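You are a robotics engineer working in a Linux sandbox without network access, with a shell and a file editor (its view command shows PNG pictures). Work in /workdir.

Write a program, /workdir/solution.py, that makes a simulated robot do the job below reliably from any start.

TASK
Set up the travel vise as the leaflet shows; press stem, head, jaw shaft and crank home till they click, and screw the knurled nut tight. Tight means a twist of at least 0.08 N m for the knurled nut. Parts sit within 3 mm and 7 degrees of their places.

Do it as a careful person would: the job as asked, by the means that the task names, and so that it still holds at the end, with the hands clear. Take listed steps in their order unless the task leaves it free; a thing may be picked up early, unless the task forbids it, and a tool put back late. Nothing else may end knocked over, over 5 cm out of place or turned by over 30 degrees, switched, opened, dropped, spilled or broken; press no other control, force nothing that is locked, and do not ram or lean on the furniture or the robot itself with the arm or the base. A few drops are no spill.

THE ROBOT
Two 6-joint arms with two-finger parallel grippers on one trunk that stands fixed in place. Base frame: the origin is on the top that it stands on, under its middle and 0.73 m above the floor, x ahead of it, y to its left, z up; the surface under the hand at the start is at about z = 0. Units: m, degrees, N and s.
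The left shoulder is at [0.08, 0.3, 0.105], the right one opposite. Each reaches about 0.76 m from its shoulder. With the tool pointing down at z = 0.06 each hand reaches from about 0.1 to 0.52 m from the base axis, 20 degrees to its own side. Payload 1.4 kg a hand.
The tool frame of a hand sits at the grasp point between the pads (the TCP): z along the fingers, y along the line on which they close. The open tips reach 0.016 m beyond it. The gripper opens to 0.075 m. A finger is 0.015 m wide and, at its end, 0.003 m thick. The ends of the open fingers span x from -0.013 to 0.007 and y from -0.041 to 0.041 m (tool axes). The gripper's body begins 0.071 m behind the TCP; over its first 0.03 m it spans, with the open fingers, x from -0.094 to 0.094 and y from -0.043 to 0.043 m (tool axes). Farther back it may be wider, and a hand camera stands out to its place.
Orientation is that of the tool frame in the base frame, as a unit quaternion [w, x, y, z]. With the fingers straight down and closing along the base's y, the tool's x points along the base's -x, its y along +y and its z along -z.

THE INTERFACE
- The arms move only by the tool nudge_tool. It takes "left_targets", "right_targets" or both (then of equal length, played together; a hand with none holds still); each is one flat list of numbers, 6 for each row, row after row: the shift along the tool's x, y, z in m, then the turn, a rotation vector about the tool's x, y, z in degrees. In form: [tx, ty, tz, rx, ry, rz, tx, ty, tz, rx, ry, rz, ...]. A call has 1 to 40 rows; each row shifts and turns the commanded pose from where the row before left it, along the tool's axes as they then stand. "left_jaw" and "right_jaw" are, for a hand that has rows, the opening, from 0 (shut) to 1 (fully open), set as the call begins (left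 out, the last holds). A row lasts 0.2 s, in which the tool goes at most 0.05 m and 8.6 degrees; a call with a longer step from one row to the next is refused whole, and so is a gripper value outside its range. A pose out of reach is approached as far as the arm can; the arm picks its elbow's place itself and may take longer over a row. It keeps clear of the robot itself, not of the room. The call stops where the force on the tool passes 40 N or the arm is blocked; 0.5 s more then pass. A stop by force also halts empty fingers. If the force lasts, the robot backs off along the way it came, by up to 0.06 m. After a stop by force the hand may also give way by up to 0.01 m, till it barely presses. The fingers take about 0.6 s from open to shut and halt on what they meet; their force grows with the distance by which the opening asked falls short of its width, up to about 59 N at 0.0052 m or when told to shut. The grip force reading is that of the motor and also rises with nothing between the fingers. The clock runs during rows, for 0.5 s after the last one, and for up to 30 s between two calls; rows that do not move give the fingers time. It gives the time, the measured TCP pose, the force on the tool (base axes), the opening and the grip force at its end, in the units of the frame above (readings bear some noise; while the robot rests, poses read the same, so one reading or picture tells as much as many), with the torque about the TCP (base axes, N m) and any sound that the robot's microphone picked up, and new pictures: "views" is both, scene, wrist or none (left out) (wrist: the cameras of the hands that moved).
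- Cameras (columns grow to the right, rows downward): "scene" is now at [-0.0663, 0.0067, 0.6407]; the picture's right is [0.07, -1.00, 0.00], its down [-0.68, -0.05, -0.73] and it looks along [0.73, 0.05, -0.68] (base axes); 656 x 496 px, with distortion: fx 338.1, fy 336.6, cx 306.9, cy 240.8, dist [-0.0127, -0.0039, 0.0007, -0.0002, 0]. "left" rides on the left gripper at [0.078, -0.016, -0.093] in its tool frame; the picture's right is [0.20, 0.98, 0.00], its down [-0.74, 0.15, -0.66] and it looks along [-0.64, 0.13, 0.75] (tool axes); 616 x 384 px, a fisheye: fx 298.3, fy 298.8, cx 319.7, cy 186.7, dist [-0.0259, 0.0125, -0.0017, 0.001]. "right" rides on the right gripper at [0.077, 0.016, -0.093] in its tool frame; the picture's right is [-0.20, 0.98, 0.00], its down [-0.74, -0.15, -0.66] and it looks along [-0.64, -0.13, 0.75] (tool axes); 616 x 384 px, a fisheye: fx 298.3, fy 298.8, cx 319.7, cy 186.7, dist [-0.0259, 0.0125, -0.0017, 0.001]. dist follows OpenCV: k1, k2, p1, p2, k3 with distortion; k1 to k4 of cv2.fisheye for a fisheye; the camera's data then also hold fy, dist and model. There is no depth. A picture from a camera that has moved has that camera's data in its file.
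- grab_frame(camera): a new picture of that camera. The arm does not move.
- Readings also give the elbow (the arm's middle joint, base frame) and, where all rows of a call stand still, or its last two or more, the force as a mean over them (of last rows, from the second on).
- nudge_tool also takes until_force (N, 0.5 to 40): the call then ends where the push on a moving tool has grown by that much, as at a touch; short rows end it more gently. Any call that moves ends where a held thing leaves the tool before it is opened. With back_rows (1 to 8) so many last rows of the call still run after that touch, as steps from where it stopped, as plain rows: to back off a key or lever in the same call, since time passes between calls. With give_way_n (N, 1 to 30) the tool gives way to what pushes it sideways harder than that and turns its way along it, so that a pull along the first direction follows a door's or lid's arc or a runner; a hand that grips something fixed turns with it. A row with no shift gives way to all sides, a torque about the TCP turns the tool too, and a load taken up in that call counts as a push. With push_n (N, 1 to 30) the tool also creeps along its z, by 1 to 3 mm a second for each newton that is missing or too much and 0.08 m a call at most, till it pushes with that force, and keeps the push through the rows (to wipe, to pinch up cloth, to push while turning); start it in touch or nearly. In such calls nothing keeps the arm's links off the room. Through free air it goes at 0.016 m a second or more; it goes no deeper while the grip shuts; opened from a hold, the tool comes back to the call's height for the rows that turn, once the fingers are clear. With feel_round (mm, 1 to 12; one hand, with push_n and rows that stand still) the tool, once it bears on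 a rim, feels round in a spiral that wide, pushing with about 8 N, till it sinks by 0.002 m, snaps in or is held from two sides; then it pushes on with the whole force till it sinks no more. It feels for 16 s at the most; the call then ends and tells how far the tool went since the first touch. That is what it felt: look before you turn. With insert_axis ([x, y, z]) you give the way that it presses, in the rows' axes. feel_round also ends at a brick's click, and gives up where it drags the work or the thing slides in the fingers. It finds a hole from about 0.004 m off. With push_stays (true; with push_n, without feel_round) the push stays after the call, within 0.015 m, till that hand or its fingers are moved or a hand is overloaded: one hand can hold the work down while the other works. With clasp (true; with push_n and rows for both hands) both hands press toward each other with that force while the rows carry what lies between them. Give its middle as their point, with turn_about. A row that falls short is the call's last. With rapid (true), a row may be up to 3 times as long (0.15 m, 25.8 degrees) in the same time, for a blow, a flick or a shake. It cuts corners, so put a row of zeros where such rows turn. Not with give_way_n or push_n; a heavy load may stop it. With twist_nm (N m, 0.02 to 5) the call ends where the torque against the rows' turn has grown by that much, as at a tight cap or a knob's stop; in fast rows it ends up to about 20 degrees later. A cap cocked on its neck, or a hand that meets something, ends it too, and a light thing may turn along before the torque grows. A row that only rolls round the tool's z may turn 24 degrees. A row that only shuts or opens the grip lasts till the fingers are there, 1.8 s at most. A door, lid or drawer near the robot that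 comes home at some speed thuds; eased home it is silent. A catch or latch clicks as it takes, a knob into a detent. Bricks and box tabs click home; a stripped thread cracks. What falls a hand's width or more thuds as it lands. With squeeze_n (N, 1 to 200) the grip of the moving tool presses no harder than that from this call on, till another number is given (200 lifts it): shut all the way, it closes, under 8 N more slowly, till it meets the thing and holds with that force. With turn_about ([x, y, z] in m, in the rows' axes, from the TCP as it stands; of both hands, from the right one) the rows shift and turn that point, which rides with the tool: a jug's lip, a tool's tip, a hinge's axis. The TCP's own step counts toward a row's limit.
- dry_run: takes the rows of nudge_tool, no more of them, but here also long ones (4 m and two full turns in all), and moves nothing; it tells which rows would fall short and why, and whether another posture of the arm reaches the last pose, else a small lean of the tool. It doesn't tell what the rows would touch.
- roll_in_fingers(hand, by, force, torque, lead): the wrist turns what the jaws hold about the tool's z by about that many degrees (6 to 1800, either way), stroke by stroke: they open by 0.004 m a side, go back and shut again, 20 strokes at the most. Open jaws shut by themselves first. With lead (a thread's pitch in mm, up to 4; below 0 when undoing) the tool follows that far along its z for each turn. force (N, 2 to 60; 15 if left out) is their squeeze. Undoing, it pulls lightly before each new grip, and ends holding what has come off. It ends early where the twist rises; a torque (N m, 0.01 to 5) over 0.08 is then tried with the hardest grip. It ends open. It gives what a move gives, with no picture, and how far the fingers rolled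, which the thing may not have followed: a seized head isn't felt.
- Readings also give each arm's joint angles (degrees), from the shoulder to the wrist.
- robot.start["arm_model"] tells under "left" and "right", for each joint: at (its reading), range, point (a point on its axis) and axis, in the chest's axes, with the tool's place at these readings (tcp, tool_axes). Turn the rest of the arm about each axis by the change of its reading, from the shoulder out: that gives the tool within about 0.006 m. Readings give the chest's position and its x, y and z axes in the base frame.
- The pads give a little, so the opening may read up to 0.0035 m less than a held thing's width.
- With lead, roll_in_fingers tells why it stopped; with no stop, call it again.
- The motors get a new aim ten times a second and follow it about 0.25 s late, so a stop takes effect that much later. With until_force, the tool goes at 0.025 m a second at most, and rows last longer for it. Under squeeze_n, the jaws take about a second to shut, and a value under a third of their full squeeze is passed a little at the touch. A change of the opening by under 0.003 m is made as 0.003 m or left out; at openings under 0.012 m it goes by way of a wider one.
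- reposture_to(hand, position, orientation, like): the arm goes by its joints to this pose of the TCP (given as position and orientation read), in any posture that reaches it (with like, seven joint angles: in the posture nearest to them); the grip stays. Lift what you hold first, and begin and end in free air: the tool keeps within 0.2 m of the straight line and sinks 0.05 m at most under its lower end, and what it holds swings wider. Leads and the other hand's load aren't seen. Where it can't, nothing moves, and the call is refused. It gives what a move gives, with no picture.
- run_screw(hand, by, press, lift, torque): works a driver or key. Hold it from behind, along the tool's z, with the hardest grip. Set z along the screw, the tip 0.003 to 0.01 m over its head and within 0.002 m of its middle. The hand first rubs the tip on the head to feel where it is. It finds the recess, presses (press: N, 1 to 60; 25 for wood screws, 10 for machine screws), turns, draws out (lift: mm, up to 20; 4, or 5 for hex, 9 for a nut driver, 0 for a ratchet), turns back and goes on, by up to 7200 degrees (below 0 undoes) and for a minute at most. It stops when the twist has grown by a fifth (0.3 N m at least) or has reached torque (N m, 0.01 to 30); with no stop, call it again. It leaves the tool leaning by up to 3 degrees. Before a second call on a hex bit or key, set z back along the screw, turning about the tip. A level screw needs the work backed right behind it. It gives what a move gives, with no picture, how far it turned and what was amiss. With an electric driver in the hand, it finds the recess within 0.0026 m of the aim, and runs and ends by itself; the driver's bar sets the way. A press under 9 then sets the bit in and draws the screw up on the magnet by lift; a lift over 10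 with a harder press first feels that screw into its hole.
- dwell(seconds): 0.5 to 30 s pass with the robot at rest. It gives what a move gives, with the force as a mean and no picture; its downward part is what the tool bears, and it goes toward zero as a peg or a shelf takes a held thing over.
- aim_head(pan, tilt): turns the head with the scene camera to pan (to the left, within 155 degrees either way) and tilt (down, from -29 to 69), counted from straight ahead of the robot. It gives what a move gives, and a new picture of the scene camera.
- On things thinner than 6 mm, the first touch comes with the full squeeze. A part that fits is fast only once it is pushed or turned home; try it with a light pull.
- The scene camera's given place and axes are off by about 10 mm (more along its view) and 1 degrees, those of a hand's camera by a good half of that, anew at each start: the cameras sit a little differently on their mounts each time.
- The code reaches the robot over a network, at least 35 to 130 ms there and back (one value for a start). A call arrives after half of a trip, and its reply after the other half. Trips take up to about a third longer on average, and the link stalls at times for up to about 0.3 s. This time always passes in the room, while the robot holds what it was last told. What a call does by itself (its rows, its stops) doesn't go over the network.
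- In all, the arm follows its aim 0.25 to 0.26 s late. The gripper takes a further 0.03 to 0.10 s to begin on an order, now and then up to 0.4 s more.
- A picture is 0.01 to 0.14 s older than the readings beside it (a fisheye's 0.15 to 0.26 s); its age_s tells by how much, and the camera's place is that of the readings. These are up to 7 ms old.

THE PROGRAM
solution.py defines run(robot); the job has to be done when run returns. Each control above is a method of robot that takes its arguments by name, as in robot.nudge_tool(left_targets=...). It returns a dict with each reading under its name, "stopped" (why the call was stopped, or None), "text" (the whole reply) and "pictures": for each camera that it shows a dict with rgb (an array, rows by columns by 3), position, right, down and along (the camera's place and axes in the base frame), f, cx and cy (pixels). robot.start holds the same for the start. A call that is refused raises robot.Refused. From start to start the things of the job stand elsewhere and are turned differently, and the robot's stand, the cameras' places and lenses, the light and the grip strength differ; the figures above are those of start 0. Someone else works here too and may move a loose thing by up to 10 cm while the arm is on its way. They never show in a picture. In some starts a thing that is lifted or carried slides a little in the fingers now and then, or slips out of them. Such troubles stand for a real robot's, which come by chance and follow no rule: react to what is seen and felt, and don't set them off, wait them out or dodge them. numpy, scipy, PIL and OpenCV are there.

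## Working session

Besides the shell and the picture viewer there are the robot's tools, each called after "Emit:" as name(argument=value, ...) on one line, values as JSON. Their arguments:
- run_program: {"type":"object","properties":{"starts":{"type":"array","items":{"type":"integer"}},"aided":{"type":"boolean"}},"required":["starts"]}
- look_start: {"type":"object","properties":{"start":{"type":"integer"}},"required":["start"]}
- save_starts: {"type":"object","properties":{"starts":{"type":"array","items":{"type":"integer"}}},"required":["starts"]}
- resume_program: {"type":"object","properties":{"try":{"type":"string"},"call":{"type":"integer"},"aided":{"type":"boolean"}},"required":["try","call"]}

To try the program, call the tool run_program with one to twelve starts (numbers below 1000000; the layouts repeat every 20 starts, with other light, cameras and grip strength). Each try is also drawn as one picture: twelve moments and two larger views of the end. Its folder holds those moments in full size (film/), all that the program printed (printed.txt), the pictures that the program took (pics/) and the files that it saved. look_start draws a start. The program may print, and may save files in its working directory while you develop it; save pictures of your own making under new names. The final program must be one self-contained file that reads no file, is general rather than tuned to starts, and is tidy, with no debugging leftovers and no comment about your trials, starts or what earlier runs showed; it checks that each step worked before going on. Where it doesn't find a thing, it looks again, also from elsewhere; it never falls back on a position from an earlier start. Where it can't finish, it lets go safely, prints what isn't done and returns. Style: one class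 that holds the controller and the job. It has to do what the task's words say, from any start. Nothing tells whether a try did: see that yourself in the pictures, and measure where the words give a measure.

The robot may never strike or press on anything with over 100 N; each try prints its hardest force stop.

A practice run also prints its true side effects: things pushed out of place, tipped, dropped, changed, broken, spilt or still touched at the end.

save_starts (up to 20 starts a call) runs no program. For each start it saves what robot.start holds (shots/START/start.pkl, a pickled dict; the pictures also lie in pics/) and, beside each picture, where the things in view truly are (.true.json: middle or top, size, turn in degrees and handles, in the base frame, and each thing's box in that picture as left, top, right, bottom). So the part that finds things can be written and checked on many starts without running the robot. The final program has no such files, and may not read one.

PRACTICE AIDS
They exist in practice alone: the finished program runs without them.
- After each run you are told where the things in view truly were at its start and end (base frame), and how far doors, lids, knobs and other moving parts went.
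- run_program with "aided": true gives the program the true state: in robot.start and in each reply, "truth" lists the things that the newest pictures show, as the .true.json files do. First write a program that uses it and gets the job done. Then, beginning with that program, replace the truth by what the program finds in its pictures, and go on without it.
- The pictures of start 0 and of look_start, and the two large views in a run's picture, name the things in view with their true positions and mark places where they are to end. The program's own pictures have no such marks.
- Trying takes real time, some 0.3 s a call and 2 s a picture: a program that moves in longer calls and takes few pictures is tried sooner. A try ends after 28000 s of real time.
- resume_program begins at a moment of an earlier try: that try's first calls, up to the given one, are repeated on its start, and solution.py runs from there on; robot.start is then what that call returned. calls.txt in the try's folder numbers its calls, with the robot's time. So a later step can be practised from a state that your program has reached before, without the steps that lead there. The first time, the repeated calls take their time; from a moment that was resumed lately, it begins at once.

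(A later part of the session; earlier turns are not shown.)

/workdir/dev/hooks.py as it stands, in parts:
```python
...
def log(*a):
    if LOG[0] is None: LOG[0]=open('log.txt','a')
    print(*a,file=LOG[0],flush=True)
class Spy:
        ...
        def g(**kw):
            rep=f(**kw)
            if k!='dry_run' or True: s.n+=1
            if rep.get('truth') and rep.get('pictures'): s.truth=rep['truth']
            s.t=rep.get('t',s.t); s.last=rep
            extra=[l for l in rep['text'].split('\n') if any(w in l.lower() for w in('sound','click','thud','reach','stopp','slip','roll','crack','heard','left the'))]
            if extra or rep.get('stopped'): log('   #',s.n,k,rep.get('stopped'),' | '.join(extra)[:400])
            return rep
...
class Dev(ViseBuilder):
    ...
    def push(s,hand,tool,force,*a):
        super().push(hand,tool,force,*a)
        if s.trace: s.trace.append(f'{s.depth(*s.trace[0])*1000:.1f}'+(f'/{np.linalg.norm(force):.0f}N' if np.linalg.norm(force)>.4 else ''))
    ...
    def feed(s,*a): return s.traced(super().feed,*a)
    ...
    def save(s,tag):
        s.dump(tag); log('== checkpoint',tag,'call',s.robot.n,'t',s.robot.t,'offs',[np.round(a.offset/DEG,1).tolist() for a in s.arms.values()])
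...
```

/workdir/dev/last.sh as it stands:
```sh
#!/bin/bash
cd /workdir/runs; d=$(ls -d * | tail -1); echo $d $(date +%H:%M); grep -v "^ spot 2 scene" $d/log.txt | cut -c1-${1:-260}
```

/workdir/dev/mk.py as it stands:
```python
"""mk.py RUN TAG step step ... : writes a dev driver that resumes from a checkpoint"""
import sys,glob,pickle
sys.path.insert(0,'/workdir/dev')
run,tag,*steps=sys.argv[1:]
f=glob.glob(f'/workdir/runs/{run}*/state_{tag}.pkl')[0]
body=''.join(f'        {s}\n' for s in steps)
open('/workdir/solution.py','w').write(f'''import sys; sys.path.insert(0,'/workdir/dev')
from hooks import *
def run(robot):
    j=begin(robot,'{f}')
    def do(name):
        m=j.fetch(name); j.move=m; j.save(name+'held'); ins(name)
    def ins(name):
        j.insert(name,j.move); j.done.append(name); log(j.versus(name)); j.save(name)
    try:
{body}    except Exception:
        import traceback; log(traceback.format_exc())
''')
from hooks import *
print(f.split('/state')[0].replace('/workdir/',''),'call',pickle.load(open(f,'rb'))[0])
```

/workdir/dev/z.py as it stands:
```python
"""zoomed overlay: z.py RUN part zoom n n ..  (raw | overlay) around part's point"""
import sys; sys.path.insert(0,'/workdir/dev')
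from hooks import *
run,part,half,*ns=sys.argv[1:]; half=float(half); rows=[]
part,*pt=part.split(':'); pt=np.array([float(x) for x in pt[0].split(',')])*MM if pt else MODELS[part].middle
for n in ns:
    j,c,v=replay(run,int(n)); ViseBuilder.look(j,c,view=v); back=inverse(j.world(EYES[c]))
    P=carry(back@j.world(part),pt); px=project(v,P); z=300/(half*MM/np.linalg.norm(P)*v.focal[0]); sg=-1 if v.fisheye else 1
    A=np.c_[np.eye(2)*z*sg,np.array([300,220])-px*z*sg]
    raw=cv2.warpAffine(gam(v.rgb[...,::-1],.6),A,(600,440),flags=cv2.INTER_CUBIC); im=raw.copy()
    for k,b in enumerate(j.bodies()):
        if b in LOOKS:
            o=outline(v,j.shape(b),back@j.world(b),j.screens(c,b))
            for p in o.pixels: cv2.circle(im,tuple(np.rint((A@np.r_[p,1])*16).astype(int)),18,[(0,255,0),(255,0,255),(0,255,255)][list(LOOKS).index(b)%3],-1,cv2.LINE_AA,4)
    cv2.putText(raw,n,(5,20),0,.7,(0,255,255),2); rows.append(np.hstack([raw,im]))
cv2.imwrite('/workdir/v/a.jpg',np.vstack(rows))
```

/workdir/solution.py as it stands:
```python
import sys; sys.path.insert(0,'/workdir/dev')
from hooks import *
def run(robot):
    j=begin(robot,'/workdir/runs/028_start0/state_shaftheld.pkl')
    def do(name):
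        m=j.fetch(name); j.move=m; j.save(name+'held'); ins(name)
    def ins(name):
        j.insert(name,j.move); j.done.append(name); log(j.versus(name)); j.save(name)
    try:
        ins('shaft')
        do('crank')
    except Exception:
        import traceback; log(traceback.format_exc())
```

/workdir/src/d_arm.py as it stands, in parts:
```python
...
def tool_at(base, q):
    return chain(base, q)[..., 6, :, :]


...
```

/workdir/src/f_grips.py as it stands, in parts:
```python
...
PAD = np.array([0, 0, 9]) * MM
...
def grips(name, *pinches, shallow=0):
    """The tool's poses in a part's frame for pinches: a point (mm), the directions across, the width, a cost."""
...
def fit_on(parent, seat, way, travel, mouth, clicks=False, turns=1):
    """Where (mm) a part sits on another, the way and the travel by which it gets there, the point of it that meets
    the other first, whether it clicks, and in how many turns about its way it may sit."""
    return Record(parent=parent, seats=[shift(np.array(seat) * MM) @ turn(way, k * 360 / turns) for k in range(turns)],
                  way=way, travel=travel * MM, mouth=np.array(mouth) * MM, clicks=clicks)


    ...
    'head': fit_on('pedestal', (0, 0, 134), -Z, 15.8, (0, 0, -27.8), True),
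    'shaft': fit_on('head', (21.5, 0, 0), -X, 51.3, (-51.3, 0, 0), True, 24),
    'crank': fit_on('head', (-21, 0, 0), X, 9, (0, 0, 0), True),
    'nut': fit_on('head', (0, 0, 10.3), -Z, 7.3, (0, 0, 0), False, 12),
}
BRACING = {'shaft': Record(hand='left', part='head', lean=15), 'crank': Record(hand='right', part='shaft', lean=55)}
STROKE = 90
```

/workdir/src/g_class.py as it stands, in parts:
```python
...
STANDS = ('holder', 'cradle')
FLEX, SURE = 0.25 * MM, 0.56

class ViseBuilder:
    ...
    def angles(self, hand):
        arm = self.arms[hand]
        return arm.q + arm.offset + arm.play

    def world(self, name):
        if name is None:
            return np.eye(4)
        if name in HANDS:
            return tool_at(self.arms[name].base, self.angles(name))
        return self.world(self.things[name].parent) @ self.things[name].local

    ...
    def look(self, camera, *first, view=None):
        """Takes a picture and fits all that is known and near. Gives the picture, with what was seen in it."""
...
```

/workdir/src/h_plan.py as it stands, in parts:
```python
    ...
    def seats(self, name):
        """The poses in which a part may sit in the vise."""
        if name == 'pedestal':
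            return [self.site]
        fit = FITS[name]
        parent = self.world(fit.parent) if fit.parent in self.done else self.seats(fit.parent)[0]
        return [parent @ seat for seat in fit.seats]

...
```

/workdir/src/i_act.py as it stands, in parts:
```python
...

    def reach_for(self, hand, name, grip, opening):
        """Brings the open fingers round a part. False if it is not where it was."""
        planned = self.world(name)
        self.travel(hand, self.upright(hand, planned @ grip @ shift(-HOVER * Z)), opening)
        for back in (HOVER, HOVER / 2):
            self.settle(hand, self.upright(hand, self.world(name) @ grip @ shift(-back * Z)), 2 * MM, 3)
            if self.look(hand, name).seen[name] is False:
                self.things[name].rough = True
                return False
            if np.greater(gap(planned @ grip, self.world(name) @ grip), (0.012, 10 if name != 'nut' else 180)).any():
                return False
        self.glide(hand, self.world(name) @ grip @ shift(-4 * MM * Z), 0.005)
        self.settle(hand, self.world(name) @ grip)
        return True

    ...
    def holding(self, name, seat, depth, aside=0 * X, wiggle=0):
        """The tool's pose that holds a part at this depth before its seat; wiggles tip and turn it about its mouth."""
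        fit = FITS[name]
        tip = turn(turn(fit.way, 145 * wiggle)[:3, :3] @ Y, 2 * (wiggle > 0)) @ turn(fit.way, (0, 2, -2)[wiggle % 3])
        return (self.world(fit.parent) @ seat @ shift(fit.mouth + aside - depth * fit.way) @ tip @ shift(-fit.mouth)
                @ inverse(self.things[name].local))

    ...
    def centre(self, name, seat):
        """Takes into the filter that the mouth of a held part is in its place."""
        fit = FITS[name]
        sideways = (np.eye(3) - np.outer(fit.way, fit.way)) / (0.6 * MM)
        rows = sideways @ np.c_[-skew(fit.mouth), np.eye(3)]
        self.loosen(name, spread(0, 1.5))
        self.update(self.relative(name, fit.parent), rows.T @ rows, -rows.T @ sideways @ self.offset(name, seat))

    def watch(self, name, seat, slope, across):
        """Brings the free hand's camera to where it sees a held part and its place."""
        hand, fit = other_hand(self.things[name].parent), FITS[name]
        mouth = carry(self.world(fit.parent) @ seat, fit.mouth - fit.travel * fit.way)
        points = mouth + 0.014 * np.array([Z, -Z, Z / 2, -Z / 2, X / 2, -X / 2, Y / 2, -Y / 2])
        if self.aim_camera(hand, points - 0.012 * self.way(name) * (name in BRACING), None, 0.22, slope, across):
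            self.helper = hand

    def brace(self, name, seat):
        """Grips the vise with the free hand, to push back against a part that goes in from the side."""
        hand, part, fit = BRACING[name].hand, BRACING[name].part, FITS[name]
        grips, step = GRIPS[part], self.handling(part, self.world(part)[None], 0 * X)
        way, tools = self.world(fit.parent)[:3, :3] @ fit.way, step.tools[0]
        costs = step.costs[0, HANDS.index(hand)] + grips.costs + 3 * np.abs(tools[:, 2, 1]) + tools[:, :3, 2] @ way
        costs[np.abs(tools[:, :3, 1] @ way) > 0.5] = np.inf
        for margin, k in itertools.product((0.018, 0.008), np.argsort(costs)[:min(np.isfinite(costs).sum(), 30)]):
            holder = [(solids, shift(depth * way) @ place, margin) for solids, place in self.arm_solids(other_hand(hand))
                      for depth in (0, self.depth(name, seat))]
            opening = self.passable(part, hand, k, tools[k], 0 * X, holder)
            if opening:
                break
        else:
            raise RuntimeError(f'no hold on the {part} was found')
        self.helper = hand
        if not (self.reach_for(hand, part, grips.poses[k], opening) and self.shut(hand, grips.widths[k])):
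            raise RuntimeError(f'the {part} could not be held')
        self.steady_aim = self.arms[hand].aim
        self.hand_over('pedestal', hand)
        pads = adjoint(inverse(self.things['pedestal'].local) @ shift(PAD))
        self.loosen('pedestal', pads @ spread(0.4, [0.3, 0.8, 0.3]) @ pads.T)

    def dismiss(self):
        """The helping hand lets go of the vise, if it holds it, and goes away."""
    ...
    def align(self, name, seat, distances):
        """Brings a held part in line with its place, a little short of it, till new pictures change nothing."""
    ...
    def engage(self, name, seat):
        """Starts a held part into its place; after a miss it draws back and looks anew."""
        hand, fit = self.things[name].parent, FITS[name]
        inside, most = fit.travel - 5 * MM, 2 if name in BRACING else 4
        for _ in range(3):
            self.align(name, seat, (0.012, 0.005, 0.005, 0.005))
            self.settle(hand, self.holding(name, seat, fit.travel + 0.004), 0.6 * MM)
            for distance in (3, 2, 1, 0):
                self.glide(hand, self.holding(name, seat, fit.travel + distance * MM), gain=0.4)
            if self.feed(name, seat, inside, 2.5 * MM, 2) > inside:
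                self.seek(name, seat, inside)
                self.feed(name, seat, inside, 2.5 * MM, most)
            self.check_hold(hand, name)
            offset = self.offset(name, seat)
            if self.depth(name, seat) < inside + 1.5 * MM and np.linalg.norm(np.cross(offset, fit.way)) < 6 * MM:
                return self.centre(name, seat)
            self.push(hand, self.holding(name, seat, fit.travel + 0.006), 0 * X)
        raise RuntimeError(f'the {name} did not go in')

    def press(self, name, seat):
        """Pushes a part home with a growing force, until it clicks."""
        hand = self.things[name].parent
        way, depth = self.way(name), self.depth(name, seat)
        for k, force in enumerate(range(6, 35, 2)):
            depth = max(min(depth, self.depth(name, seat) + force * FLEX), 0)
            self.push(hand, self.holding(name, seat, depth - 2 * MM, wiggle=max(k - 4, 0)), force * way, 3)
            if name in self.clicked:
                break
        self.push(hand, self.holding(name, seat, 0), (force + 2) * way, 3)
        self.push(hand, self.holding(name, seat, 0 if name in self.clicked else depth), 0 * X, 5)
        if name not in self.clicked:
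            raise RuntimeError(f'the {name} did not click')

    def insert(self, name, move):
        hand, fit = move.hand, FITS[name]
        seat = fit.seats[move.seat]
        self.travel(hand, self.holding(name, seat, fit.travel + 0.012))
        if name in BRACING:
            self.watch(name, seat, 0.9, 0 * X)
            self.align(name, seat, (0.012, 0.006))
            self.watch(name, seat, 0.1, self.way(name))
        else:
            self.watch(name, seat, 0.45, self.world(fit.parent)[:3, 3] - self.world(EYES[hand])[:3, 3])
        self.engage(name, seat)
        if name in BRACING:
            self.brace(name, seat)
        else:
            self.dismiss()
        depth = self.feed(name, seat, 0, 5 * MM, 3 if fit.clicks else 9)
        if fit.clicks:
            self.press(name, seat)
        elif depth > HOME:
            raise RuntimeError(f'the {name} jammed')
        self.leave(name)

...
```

```bash
cd /workdir; dev/last.sh 220
```

```text
030_start0 00:51
 look 565 r shaf 69; scre 60 d1.3,0.2; rest 71; slee 66  
 look 566 l scre 77 d1.5,0.2; shaf 68 d2.0,0.9; head 60  
 look 568 r shaf 69; pede 84 d0.9,0.2; scre 59; rest 70; slee 65  
 look 569 l scre 74; shaf 65; head 61  
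 look 577 r shaf 70; scre 67 d0.7,0.1; rest 70; slee 57  
 look 578 l scre 62 d1.5,0.2; rest 76; shaf 71; head 67; slee 78  
 look 585 r shaf 72; pede 84; scre 63; rest 72; slee 58  
 look 586 l scre 65; rest 76; shaf 66; head 68; slee 78  
  598 feed 51.6 51.5 51.1/1N 50.9/2N 51.2/2N at 51.2 side [-0.1, -1.1] rot [-1.9, -1.9, -1.0]
  605 seek  at 46.3 side [0.6, 2.3] rot [3.0, 0.8, 0.2]
  606 feed 43.2 at 43.2 side [-0.1, 1.8] rot [0.5, 0.2, 0.3]
 look 607 r shaf 72; pede 83; scre 65; rest 73; slee 57  
 look 610 l head 75 d2.5,0.4; scre 69 d0.6,0.2; rest 64; stem 59  
 look 613 l head 66 d0.7,0.2; scre 69; rest 62; stem 65  
 jaw 616 left 0 -> 21.6 58.8
  635 feed 40.2 36.5 32.9 .. 23.8/3N 23.9/2N 23.5/3N 23.5/3N 23.5/3N 16.3/3N 9.2/2N 3.9/2N -0.2/1N at -0.2 side [0.3, -0.7] rot [0.6, -0.1, -0.1]
   # 641 nudge_tool None heard: snap
   # 642 nudge_tool stopped in row 3 (right hand): the arm was blocked; the commanded pose is now the measured one stopped in row 3 (right hand): the arm was blocked; the commanded pose is now the measured one
  642 press -1.9/6N -2.6/8N -3.1/10N -3.7/12N -4.3/14N -6.2/16N at -0.5 side [0.6, -1.3] rot [0.1, -1.0, -0.2]
Traceback (most recent call last):
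  File "solution.py", line 10, in run
    ins('shaft')
    ~~~^^^^^^^^^
  File "solution.py", line 8, in ins
    j.insert(name,j.move); j.done.append(name); log(j.versus(name)); j.save(name)
    ~~~~~~~~^^^^^^^^^^^^^
  File "/tmp/src_506700727.py", line 1789, in insert
    self.press(name, seat)
    ~~~~~~~~~~^^^^^^^^^^^^
  File "/workdir/dev/hooks.py", line 69, in press
    def press(s,*a): return s.traced(super().press,*a)
                            ~~~~~~~~^^^^^^^^^^^^^^^^^^
  File "/workdir/dev/hooks.py", line 64, in traced
    try: return f(name,seat,*a)
                ~^^^^^^^^^^^^^^
  File "/tmp/src_506700727.py", line 1767, in press
    self.push(hand, self.holding(name, seat, 0), (force + 2) * way, 3)
    ~~~~~~~~~^^^^^^^^^^^^^^^^^^^^^^^^^^^^^^^^^^^^^^^^^^^^^^^^^^^^^^^^^
  File "/workdir/dev/hooks.py", line 60, in push
    super().push(hand,tool,force,*a)
    ~~~~~~~~~~~~^^^^^^^^^^^^^^^^^^^^
  File "/tmp/src_506700727.py", line 1648, in push
    self.drive({h: np.linspace(self.arms[h].aim, aim, rows + 1)[1:] for h, aim in aims.items()})
    ~~~~~~~~~~^^^^^^^^^^^^^^^^^^^^^^^^^^^^^^^^^^^^^^^^^^^^^^^^^^^^^^^^^^^^^^^^^^^^^^^^^^^^^^^^^^
  File "/tmp/src_506700727.py", line 1096, in drive
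    raise RuntimeError(self.now['stopped'] or 'a pose was out of reach')
RuntimeError: stopped in row 3 (right hand): the arm was blocked; the commanded pose is now the measured one
```

```bash
cd /workdir; cat > /tmp/x.py <<'E'
def exp(j):
    name='shaft'; seat=FITS[name].seats[0]; hand='right'; fit=FITS[name]
    j.look('right'); j.centre(name,seat); j.brace(name,seat); j.feed(name,seat,0,5*MM,3); j.save('braced')
    way=j.way(name)
    def lead():
        a=j.arms[hand]; g=gap(tool_at(a.base,a.aim),tool_at(a.base,a.q)); return f'{g[0]*1000:.0f}mm/{g[1]:.0f}d/j{np.abs(a.aim-a.q).max()/DEG:.0f}/{np.linalg.norm(j.now["right_force"]):.0f}N'+('*' if name in j.clicked else '')
    base=j.holding(name,seat,0); L=j.steady_aim
    for rows,step in ((1,2),(2,2),(3,2),(8,2),(3,6),(2,1)):
        out=[]
        try:
            for f in np.arange(8,36,step):
                j.push(hand,base,f*way,rows); out.append(f'{f}:'+lead())
        except RuntimeError as e: out.append(str(e)[:40])
        log(rows,step,' '.join(out[-7:]))
        j.arms['left'].aim=j.arms['left'].aim if j.now['stopped'] is None else j.arms['left'].q
        log('   after',j.now['right_force'],j.now['left_force'],j.now['text'].split('\n')[0][:200])
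        j.push(hand,base,0*way,5)
E
python dev/mk.py 030 p607 "exec(open('/tmp/x.py').read(),globals()); exp(j)"
```

```text
runs/030_start0 call 607
```

Emit:
resume_program(try="runs/030_start0", call=607, aided=true)

```text
start 0: the program ran to its end; ended at 843 s after 97 calls; force stops 0; side effects: tv head is still touched; tv shaft is still touched; picture: runs/031_start0/film.png
truly, at the start (base frame, m): vise pedestal middle [0.458, -0.019, 0.016], turned -177.0 degrees; brass sleeve middle [0.467, 0.079, 0.018], turned -114.0 degrees; bobbin rest middle [0.292, 0.137, 0.023], turned 70.0 degrees; sight screen middle [0.45, -0.23, 0.033], turned 129.0 degrees; square stem middle [0.485, 0.17, 0.06], turned -90.0 degrees; vise head middle [0.345, -0.186, 0.011], turned -93.0 degrees; jaw shaft middle [0.305, -0.03, 0.024], turned 90.0 degrees; rotary crank middle [0.421, 0.211, 0.008], turned 131.0 degrees; knurled nut middle [0.373, -0.12, 0.007], turned -169.0 degrees; sun gear middle [0.39, 0.315, 0.021], turned -80.0 degrees; crank knob middle [0.318, 0.312, 0.01], turned -90.0 degrees; planet gear middle [0.475, 0.325, 0.006], turned -67.0 degrees; planet gear middle [0.405, 0.39, 0.006], turned -44.0 degrees; crank arm middle [0.314, 0.397, 0.009], turned -102.0 degrees; planet gear middle [0.485, 0.405, 0.006], turned -90.0 degrees; pin cap middle [0.303, 0.49, 0.006], turned -90.0 degrees
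truly, at the end (base frame, m): vise pedestal middle [0.179, -0.073, 0.016], turned -88.0 degrees; brass sleeve middle [0.178, -0.038, 0.05], turned -178.0 degrees; bobbin rest middle [0.18, -0.102, 0.089], turned -88.0 degrees; sight screen middle [0.198, -0.094, 0.113], turned -88.0 degrees; square stem middle [0.178, -0.038, 0.066], turned -178.0 degrees; vise head middle [0.177, -0.038, 0.129], turned -88.0 degrees; jaw shaft middle [0.178, -0.069, 0.135], turned -21.0 degrees; rotary crank middle [0.421, 0.211, 0.008], turned 131.0 degrees; knurled nut middle [0.373, -0.12, 0.007], turned -169.0 degrees; sun gear middle [0.39, 0.315, 0.021], turned -80.0 degrees
```

```bash
cd /workdir; dev/last.sh 260 | grep -v '#.*blocked'
```

```text
031_start0 00:54
 look 608 r pede 83 d0.7,0.1; scre 65; rest 74; shaf 73  
 look 612 l head 74 d2.4,0.4; scre 72 d0.5,0.2; rest 61; stem 63  
 look 615 l head 70 d1.1,0.2; scre 70; rest 65; stem 67  
 jaw 623 left 0 -> 21.6 59.3
  641 feed 40.2 36.5 33.2 .. 26.9/2N 26.9/2N 26.7/3N 26.7/3N 26.6/3N 19.0/3N 9.6/2N 3.3/2N -0.8/1N at -0.8 side [0.9, -0.4] rot [0.6, 0.1, -0.1]
== checkpoint braced call 641 t 759.1 offs [[-0.4, 0.9, -0.4, 2.4, -2.7, -2.4], [0.1, 0.6, -0.7, 2.0, 0.3, -1.6]]
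   # 646 nudge_tool None heard: snap
1 2 12:71mm/17d/j14/14N 14:81mm/19d/j16/13N 16:92mm/22d/j18/15N* 18:103mm/24d/j20/18N* 20:113mm/27d/j22/20N* 22:124mm/30d/j24/19N* stopped in row 1 (right hand): the arm w
   after [0.4, -1.1, -1.7] [-0.5, 1.5, -0.3] t: 767.1
2 2 12:67mm/16d/j13/12N* 14:78mm/19d/j15/13N* 16:89mm/21d/j17/15N* 18:100mm/24d/j19/17N* 20:110mm/26d/j21/17N* 22:120mm/29d/j24/21N* stopped in row 2 (right hand): the arm w
   after [0.2, -0.3, -0.8] [0.3, 0.3, -1.3] t: 778.5
3 2 12:67mm/16d/j13/12N* 14:78mm/19d/j15/13N* 16:89mm/21d/j17/16N* 18:99mm/24d/j19/17N* 20:110mm/26d/j21/20N* 22:120mm/29d/j24/22N* stopped in row 3 (right hand): the arm w
   after [0.4, -1.3, -0.5] [-0.1, 1.2, -0.7] t: 792.0
8 2 14:78mm/19d/j15/14N* 16:89mm/21d/j17/15N* 18:99mm/24d/j20/18N* 20:110mm/27d/j22/22N* 22:121mm/29d/j24/21N* 24:131mm/32d/j26/23N* stopped in row 8 (right hand): the arm w
   after [-0.4, -0.5, -1.7] [-0.5, 1.1, -0.9] t: 816.0
3 6 8:45mm/11d/j9/7N* 14:78mm/19d/j15/13N* 20:110mm/26d/j21/18N* stopped in row 3 (right hand): the arm w
   after [0.2, 0.0, -0.1] [0.7, -0.1, -1.5] t: 823.0
2 1 17:94mm/22d/j18/17N* 18:99mm/24d/j19/18N* 19:104mm/25d/j20/19N* 20:110mm/26d/j21/19N* 21:115mm/28d/j22/21N* 22:120mm/29d/j23/22N* stopped in row 2 (right hand): the arm w
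   after [1.2, -0.6, 0.5] [-1.0, 0.6, -0.8] t: 841.6
```

```bash
cd /workdir; python - <<'E'
p='src/i_act.py'; s=open(p).read()
a=s.index("    def press(self"); b=s.index("    def insert(self")
s=s[:a]+'''    def strength(self, hand, way):
        """The hardest push along a way before the command leads the hand too far or the fingers slide."""
        give = self.give(hand, self.angles(hand), way, PAD)
        return min(STRONGEST, 23.5 * DEG / np.abs(give).max())

    def press(self, name, seat):
        """Pushes a part home with a growing force, until it clicks."""
        hand, way, depth = self.things[name].parent, self.way(name), self.depth(name, seat)
        most = min(self.strength(pusher, way) for pusher in (hand, self.helper) if pusher)
        for k, force in enumerate(np.minimum(np.arange(6, 40, 2), most)):
            depth = max(min(depth, self.depth(name, seat) + force * FLEX), 0)
            self.push(hand, self.holding(name, seat, depth - 2 * MM, wiggle=max(k - 5, 0)), force * way, 3)
            if name in self.clicked:
                break
        self.push(hand, self.holding(name, seat, 0 if name in self.clicked else depth), 0 * X, 5)
        if name not in self.clicked:
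            raise RuntimeError(f'the {name} did not click')

'''+s[b:]
open(p,'w').write(s)
p='src/g_class.py'; s=open(p).read()
s=s.replace("FLEX, SURE = 0.25 * MM, 0.56","FLEX, STRONGEST, SURE = 0.25 * MM, 32, 0.56")
open(p,'w').write(s)
p='src/f_grips.py'; s=open(p).read()
s=s.replace("fit_on('head', (21.5, 0, 0), -X, 51.3,","fit_on('head', (22, 0, 0), -X, 51.3,")
open(p,'w').write(s)
E
python dev/mk.py 031 braced "j.press('shaft',FITS['shaft'].seats[0]); j.leave('shaft'); j.done.append('shaft'); j.save('shaft')" "do('crank')"
```

```text
runs/031_start0 call 641
```

Emit:
resume_program(try="runs/031_start0", call=641, aided=true)

```text
start 0: the program ran to its end; ended at 928 s after 138 calls; force stops 0; side effects: tv crank is still touched; picture: runs/032_start0/film.png
truly, at the start (base frame, m): vise pedestal middle [0.458, -0.019, 0.016], turned -177.0 degrees; brass sleeve middle [0.467, 0.079, 0.018], turned -114.0 degrees; bobbin rest middle [0.292, 0.137, 0.023], turned 70.0 degrees; sight screen middle [0.45, -0.23, 0.033], turned 129.0 degrees; square stem middle [0.485, 0.17, 0.06], turned -90.0 degrees; vise head middle [0.345, -0.186, 0.011], turned -93.0 degrees; jaw shaft middle [0.305, -0.03, 0.024], turned 90.0 degrees; rotary crank middle [0.421, 0.211, 0.008], turned 131.0 degrees; knurled nut middle [0.373, -0.12, 0.007], turned -169.0 degrees; sun gear middle [0.39, 0.315, 0.021], turned -80.0 degrees; crank knob middle [0.318, 0.312, 0.01], turned -90.0 degrees; planet gear middle [0.475, 0.325, 0.006], turned -67.0 degrees; planet gear middle [0.405, 0.39, 0.006], turned -44.0 degrees; crank arm middle [0.314, 0.397, 0.009], turned -102.0 degrees; planet gear middle [0.485, 0.405, 0.006], turned -90.0 degrees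; pin cap middle [0.303, 0.49, 0.006], turned -90.0 degrees
truly, at the end (base frame, m): vise pedestal middle [0.179, -0.074, 0.016], turned -88.0 degrees; brass sleeve middle [0.178, -0.039, 0.051], turned -178.0 degrees; bobbin rest middle [0.18, -0.103, 0.089], turned -88.0 degrees; sight screen middle [0.199, -0.096, 0.113], turned -88.0 degrees; square stem middle [0.178, -0.039, 0.067], turned -178.0 degrees; vise head middle [0.178, -0.041, 0.13], turned -88.0 degrees; jaw shaft middle [0.179, -0.073, 0.132], turned 73.0 degrees; rotary crank middle [0.178, 0.0, 0.117], turned -42.0 degrees; knurled nut middle [0.373, -0.12, 0.007], turned -169.0 degrees; crank knob middle [0.318, 0.315, 0.01], turned -90.0 degrees; sun gear middle [0.39, 0.315, 0.021], turned -80.0 degrees; crank arm middle [0.314, 0.397, 0.009], turned -102.0 degrees
```

```bash
cd /workdir; dev/last.sh 220
```

```text
032_start0 00:57
   # 647 nudge_tool None heard: snap
  648 press -2.6/6N -3.0/8N -3.3/10N -4.1/12N -4.6/14N -6.5/16N -0.5 at -0.5 side [0.8, -0.5] rot [0.6, -0.5, -0.3]
 look 656 l scre 75 d3.7,1.2; rest 63; shaf 84 d0.2,1.9; stem 63 d0.6,0.4; head 80  
 look 658 r shaf 74 d0.8,0.2; pede 83; scre 79 d1.1,0.4; rest 78; head 71 d0.8,0.4; slee 64  
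  658 left True at -0.3 side [0.1, 1.0] rot [0.2, 1.4, -0.4]
== checkpoint shaft call 658 t 783.0 offs [[-0.4, 0.9, -0.4, 2.4, -2.7, -2.4], [0.1, 0.6, -0.6, 1.9, 0.3, -1.6]]
 look 660 l   
 spot 660 left crank True cran 79 d2.9,1.4 at [411.3, 212.8, 7.1] yaw -138.8 err [-9.7, 1.8, -0.9] tyaw 131.0 tilt 90 0.5s
PLAN crank left grip 275 seat None cost 10.3 open 72 q [-3.0, 43.0, 76.0, 75.0, 104.0, -43.0] -> [-36.0, 2.0, 135.0, 4.0, 82.0, -10.0] [359.0, 89.0, 5.0] 2.8s
 look 664 l cran 87 d1.8,0.7  
 look 666 l cran 88 d1.2,0.4  
 jaw 673 left 0 -> 47.0 59.7
 look 675 l cran 80  
 look 680 l cran 81  
 look 694 l cran 86 d4.8,2.3  
PLAN crank left grip 11 seat 0 cost 0.4 open 44 q [-50.0, 36.0, 88.0, 64.0, 72.0, 66.0] -> [-56.0, -34.0, 152.0, -7.0, 120.0, 11.0] [171.0, -16.0, 134.0] 0.0s
 look 699 l cran 86 d4.8,0.8  
 look 701 l cran 77 d2.1,0.6  
 jaw 705 left 0 -> 18.6 58.7
 look 707 l cran 82  
== checkpoint crankheld call 707 t 846.1 offs [[-0.4, 0.9, -0.4, 2.4, -2.7, -2.3], [0.1, 0.6, -0.6, 1.9, 0.3, -1.6]]
 look 714 l cran 80; scre 65 d2.8,0.4; rest 68; head 82; slee 67  
 look 715 r rest 73 d2.1,0.4; shaf 70; head 72 d1.1,0.3; cran 61 d1.6,0.2  
 look 719 l cran 78; scre 59 d0.7,0.1; rest 67; head 78; slee 64  
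 look 720 r rest 74; shaf 73; head 71; cran 60  
 look 728 l cran 77; scre 67 d1.4,0.2; rest 68; head 79; slee 67  
 look 729 r scre 78 d1.9,0.3; rest 84; shaf 80 d0.6,0.2; head 75; cran 85 d0.7,0.2; slee 78  
 look 733 l cran 77; scre 71; rest 71; head 82; slee 59  
 look 734 r scre 78; rest 84; shaf 79; head 74; cran 82; slee 82  
  753 feed 8.1 7.0 6.8 6.5/1N 6.1/2N 6.1/2N 5.7/2N 5.7/2N 5.3/2N at 5.3 side [0.3, -0.3] rot [1.9, -1.0, 1.4]
  762 seek  at 3.8 side [1.0, 0.1] rot [1.0, -0.1, 0.2]
  762 feed  at 3.8 side [1.0, 0.1] rot [1.0, -0.1, 0.2]
 look 763 l cran 84; scre 66 d2.6,0.4; rest 61 d0.6,0.1; head 78; slee 61  
 look 767 r shaf 62 d4.3,0.3; scre 67 d3.4,1.1; rest 69; slee 59 MISS ['head']
 look 769 r shaf 62 d1.4,0.3; scre 65 d1.6,0.2; rest 62; slee 62 MISS ['head']
 jaw 777 right 0 -> 16.5 59.2
Traceback (most recent call last):
  File "solution.py", line 11, in run
    do('crank')
    ~~^^^^^^^^^
  File "solution.py", line 6, in do
    m=j.fetch(name); j.move=m; j.save(name+'held'); ins(name)
                                                    ~~~^^^^^^
  File "solution.py", line 8, in ins
    j.insert(name,j.move); j.done.append(name); log(j.versus(name)); j.save(name)
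    ~~~~~~~~^^^^^^^^^^^^^
  File "/tmp/src_99994225.py", line 1788, in insert
    self.brace(name, seat)
    ~~~~~~~~~~^^^^^^^^^^^^
  File "/tmp/src_99994225.py", line 1709, in brace
    raise RuntimeError(f'the {part} could not be held')
RuntimeError: the shaft could not be held
```

```bash
cd /workdir; python dev/z.py 032 head:-20,0,0 70 734 763 767 769
```

```text
(no output)
```

View /workdir/v/a.jpg

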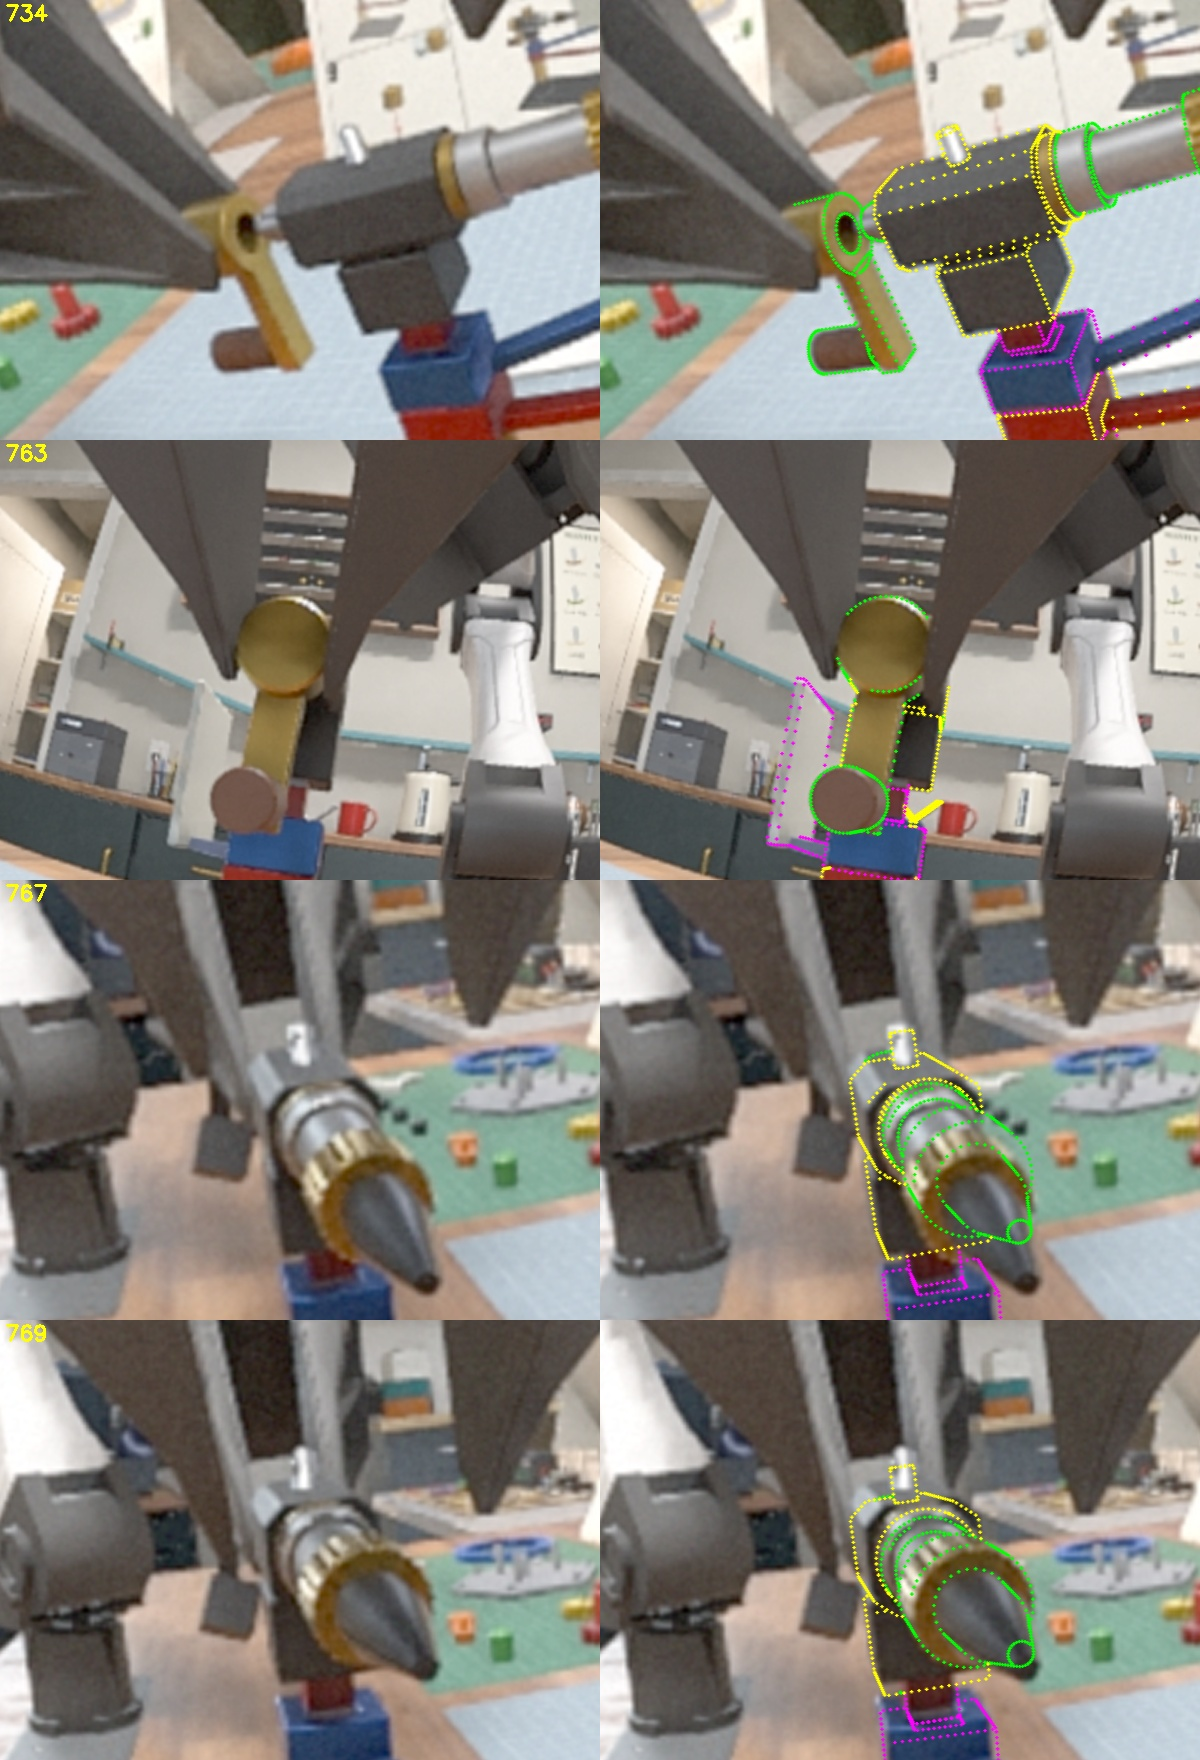

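```bash
cd /workdir; python - <<'E'
p='src/i_act.py'; s=open(p).read()
s=s.replace('''            self.watch(name, seat, 0.9, 0 * X)
            self.align(name, seat, (0.012, 0.006))
            self.watch(name, seat, 0.1, self.way(name))
        else:
            self.watch(name, seat, 0.45, self.world(fit.parent)[:3, 3] - self.world(EYES[hand])[:3, 3])
        self.engage(name, seat)
        if name in BRACING:
            self.brace(name, seat)
        else:
            self.dismiss()
''','''            for slope, across in ((0.9, 0 * X), (0.1, self.way(name))):
                self.watch(name, seat, slope, across)
                self.align(name, seat, (0.012, 0.007))
            self.brace(name, seat)
        else:
            self.watch(name, seat, 0.45, self.world(fit.parent)[:3, 3] - self.world(EYES[hand])[:3, 3])
        self.engage(name, seat)
        if name not in BRACING:
            self.dismiss()
''')
s=s.replace("inside, most = fit.travel - 5 * MM, 2 if name in BRACING else 4","inside = fit.travel - 5 * MM")
s=s.replace("self.feed(name, seat, inside, 2.5 * MM, most)","self.feed(name, seat, inside, 2.5 * MM, 4)")
s=s.replace("costs[np.abs(tools[:, :3, 1] @ way) > 0.5] = np.inf","costs[np.abs(grips.widths - BRACING[name].width * MM) > MM] = np.inf")
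open(p,'w').write(s)
p='src/f_grips.py'; s=open(p).read()
s=s.replace("BRACING = {'shaft': Record(hand='left', part='head', lean=15), 'crank': Record(hand='right', part='shaft', lean=55)}","BRACING = {'shaft': Record(hand='left', part='head', width=22, lean=15),\n           'crank': Record(hand='right', part='shaft', width=18, lean=55)}")
s=s.replace("fit_on('head', (-21, 0, 0), X, 9,","fit_on('head', (-21, 0, 0), X, 8.3,")
open(p,'w').write(s)
E
python dev/mk.py 032 crankheld "ins('crank')"
```

```text
runs/032_start0 call 707
```

Emit:
resume_program(try="runs/032_start0", call=707, aided=true)

```text
start 0: the program ran to its end; ended at 888 s after 32 calls; force stops 0; side effects: tv crank is still touched; picture: runs/033_start0/film.png
truly, at the start (base frame, m): vise pedestal middle [0.458, -0.019, 0.016], turned -177.0 degrees; brass sleeve middle [0.467, 0.079, 0.018], turned -114.0 degrees; bobbin rest middle [0.292, 0.137, 0.023], turned 70.0 degrees; sight screen middle [0.45, -0.23, 0.033], turned 129.0 degrees; square stem middle [0.485, 0.17, 0.06], turned -90.0 degrees; vise head middle [0.345, -0.186, 0.011], turned -93.0 degrees; jaw shaft middle [0.305, -0.03, 0.024], turned 90.0 degrees; rotary crank middle [0.421, 0.211, 0.008], turned 131.0 degrees; knurled nut middle [0.373, -0.12, 0.007], turned -169.0 degrees; sun gear middle [0.39, 0.315, 0.021], turned -80.0 degrees; crank knob middle [0.318, 0.312, 0.01], turned -90.0 degrees; planet gear middle [0.475, 0.325, 0.006], turned -67.0 degrees; planet gear middle [0.405, 0.39, 0.006], turned -44.0 degrees; crank arm middle [0.314, 0.397, 0.009], turned -102.0 degrees; planet gear middle [0.485, 0.405, 0.006], turned -90.0 degrees; pin cap middle [0.303, 0.49, 0.006], turned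 -90.0 degrees
truly, at the end (base frame, m): vise pedestal middle [0.178, -0.073, 0.016], turned -88.0 degrees; brass sleeve middle [0.178, -0.038, 0.05], turned -178.0 degrees; bobbin rest middle [0.18, -0.102, 0.089], turned -88.0 degrees; sight screen middle [0.198, -0.094, 0.113], turned -88.0 degrees; square stem middle [0.177, -0.038, 0.066], turned -178.0 degrees; vise head middle [0.177, -0.038, 0.129], turned -88.0 degrees; jaw shaft middle [0.178, -0.07, 0.134], turned -12.0 degrees; rotary crank middle [0.174, 0.009, 0.12], turned -77.0 degrees; knurled nut middle [0.373, -0.12, 0.007], turned -169.0 degrees; crank knob middle [0.318, 0.315, 0.01], turned -90.0 degrees; sun gear middle [0.39, 0.315, 0.021], turned -80.0 degrees; crank arm middle [0.314, 0.397, 0.009], turned -102.0 degrees; planet gear middle [0.475, 0.325, 0.006], turned -67.0 degrees
```

```bash
cd /workdir; dev/last.sh 220
```

```text
033_start0 01:00
 look 715 l cran 82; scre 64 d2.6,0.4; rest 69; head 77; slee 68  
 look 716 r rest 73 d2.8,0.5; shaf 71; head 71 d1.0,0.2; cran 58 d1.3,0.2  
 look 720 l cran 79; scre 65; rest 70; head 81; slee 59  
 look 721 r rest 74; shaf 73; head 70; cran 61  
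 look 726 l cran 81; scre 69 d1.3,0.2; rest 67; head 80; slee 64  
 look 727 r scre 78 d2.0,0.3; rest 84; shaf 81; head 72; cran 83; slee 82  
 look 731 l cran 77; scre 69 d0.7,0.1; rest 69; head 80; slee 58  
 look 732 r scre 79; rest 84; shaf 80; head 73; cran 82; slee 82  
 look 736 r shaf 59 d1.7,0.2; scre 69 d0.6,0.2; rest 63; slee 74 MISS ['head']
 look 739 r scre 63 d1.3,0.1; rest 66; slee 69 MISS ['shaft', 'head']
Traceback (most recent call last):
  File "solution.py", line 10, in run
    ins('crank')
    ~~~^^^^^^^^^
  File "solution.py", line 8, in ins
    j.insert(name,j.move); j.done.append(name); log(j.versus(name)); j.save(name)
    ~~~~~~~~^^^^^^^^^^^^^
  File "/tmp/src_345814974.py", line 1785, in insert
    self.brace(name, seat)
    ~~~~~~~~~~^^^^^^^^^^^^
  File "/tmp/src_345814974.py", line 1710, in brace
    raise RuntimeError(f'the {part} could not be held')
RuntimeError: the shaft could not be held
```

```bash
cd /workdir; python - <<'E'
p='src/i_act.py'; s=open(p).read()
s=s.replace('''            if self.look(hand, name).seen[name] is False:
                self.things[name].rough = True
                return False
''','''            if self.missing(self.look(hand, name), name):
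                return False
''')
s=s.replace('''    def reach_for(self''','''    def missing(self, view, name):
        """Whether a part should show in a picture and doesn't, nor anything that is joined to it. If so, it has to be
        looked for anew."""
        whole = self.done if name in self.done else [name]
        verdicts = [view.seen.get(part) for part in whole]
        if False in verdicts and True not in verdicts:
            self.things[whole[0]].rough = True
        return self.things[whole[0]].rough

    def reach_for(self''')
open(p,'w').write(s)
E
python dev/mk.py 033 p732 "log(j.done); n='crank'; seat=FITS[n].seats[0]; j.look('right'); j.brace(n,seat); j.save('braced'); j.engage(n,seat); j.feed(n,seat,0,5*MM,3); j.press(n,seat); j.leave(n); j.done.append(n); j.save(n)"
```

```text
runs/033_start0 call 732
```

Emit:
resume_program(try="runs/033_start0", call=732, aided=true)

```text
start 0: the program ran to its end; ended at 966 s after 78 calls; force stops 0; side effects: none; picture: runs/034_start0/film.png
truly, at the start (base frame, m): vise pedestal middle [0.458, -0.019, 0.016], turned -177.0 degrees; brass sleeve middle [0.467, 0.079, 0.018], turned -114.0 degrees; bobbin rest middle [0.292, 0.137, 0.023], turned 70.0 degrees; sight screen middle [0.45, -0.23, 0.033], turned 129.0 degrees; square stem middle [0.485, 0.17, 0.06], turned -90.0 degrees; vise head middle [0.345, -0.186, 0.011], turned -93.0 degrees; jaw shaft middle [0.305, -0.03, 0.024], turned 90.0 degrees; rotary crank middle [0.421, 0.211, 0.008], turned 131.0 degrees; knurled nut middle [0.373, -0.12, 0.007], turned -169.0 degrees; sun gear middle [0.39, 0.315, 0.021], turned -80.0 degrees; crank knob middle [0.318, 0.312, 0.01], turned -90.0 degrees; planet gear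 middle [0.475, 0.325, 0.006], turned -67.0 degrees; planet gear middle [0.405, 0.39, 0.006], turned -44.0 degrees; crank arm middle [0.314, 0.397, 0.009], turned -102.0 degrees; planet gear middle [0.485, 0.405, 0.006], turned -90.0 degrees; pin cap middle [0.303, 0.49, 0.006], turned -90.0 degrees
truly, at the end (base frame, m): vise pedestal middle [0.178, -0.073, 0.016], turned -88.0 degrees; brass sleeve middle [0.178, -0.038, 0.05], turned -178.0 degrees; bobbin rest middle [0.18, -0.102, 0.089], turned -88.0 degrees; sight screen middle [0.198, -0.094, 0.113], turned -88.0 degrees; square stem middle [0.177, -0.038, 0.066], turned -178.0 degrees; vise head middle [0.177, -0.038, 0.129], turned -88.0 degrees; jaw shaft middle [0.178, -0.07, 0.134], turned 19.0 degrees; rotary crank middle [0.176, -0.005, 0.121], turned 95.0 degrees; knurled nut middle [0.373, -0.12, 0.007], turned -169.0 degrees
```

```bash
cd /workdir; dev/last.sh 220
```

```text
034_start0 01:02
['pedestal', 'stem', 'sleeve', 'rest', 'screen', 'head', 'shaft']
 look 733 r scre 79; rest 84; shaf 79; head 73; cran 83; slee 83  
 look 737 r scre 67 d2.2,0.3; rest 65; head 59; slee 75 MISS ['shaft']
 look 740 r shaf 58 d1.4,0.1; scre 62 d0.7,0.3; rest 65; head 58; slee 74  
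 jaw 743 right 0 -> 17.0 58.6
== checkpoint braced call 743 t 891.3 offs [[-0.5, 0.8, -0.3, 2.3, -2.7, -2.4], [0.1, 0.7, -0.5, 2.0, 0.4, -1.4]]
 look 748 l cran 80; scre 65 d1.0,0.1; rest 69 d0.6,0.2; head 67; slee 61  
 look 749 r rest 61 d0.9,0.2; head 61; slee 72 d0.5,0.4 MISS ['screen', 'shaft']
 look 751 l cran 80; scre 60 d1.3,0.2; rest 66; head 65; slee 62  
 look 752 r rest 61; head 61; slee 71 MISS ['screen', 'shaft']
  768 feed 8.9 8.8/1N 7.8/2N 7.8/1N 7.6/2N 7.7/2N 7.9/2N at 7.9 side [0.8, -1.4] rot [1.5, -0.8, 1.5]
  785 seek  at 4.2 side [-0.9, 3.5] rot [3.1, -0.5, 1.2]
  786 feed 2.1 at 2.1 side [1.9, 2.8] rot [0.7, -0.6, 0.9]
 look 787 l cran 81; scre 70 d2.6,0.3; rest 66 d0.8,0.2; head 62  
  790 feed 0.6 0.2 -0.1/1N at -0.1 side [-1.1, 1.0] rot [-0.2, 0.8, 0.0]
   # 799 nudge_tool None heard: snap
  800 press -0.8/6N -1.1/8N -1.2/10N -1.6/12N -2.1/14N -2.8/16N -3.2/18N -3.6/20N -4.8/22N -0.0 at -0.0 side [-1.4, 1.9] rot [-0.6, 0.9, 1.0]
 look 808 r scre 66 d1.5,0.5; rest 70 d0.7,0.1; head 61; slee 79 d0.6,0.3 MISS ['shaft']
 look 810 l cran 77 d3.3,3.0; scre 75 d0.8,0.1; rest 63; head 64  
  810 left True at 0.5 side [-0.3, 0.4] rot [-0.4, 2.5, 0.7]
== checkpoint crank call 810 t 965.6 offs [[-0.5, 0.8, -0.3, 2.3, -2.7, -2.3], [0.1, 0.7, -0.5, 2.0, 0.4, -1.4]]
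```

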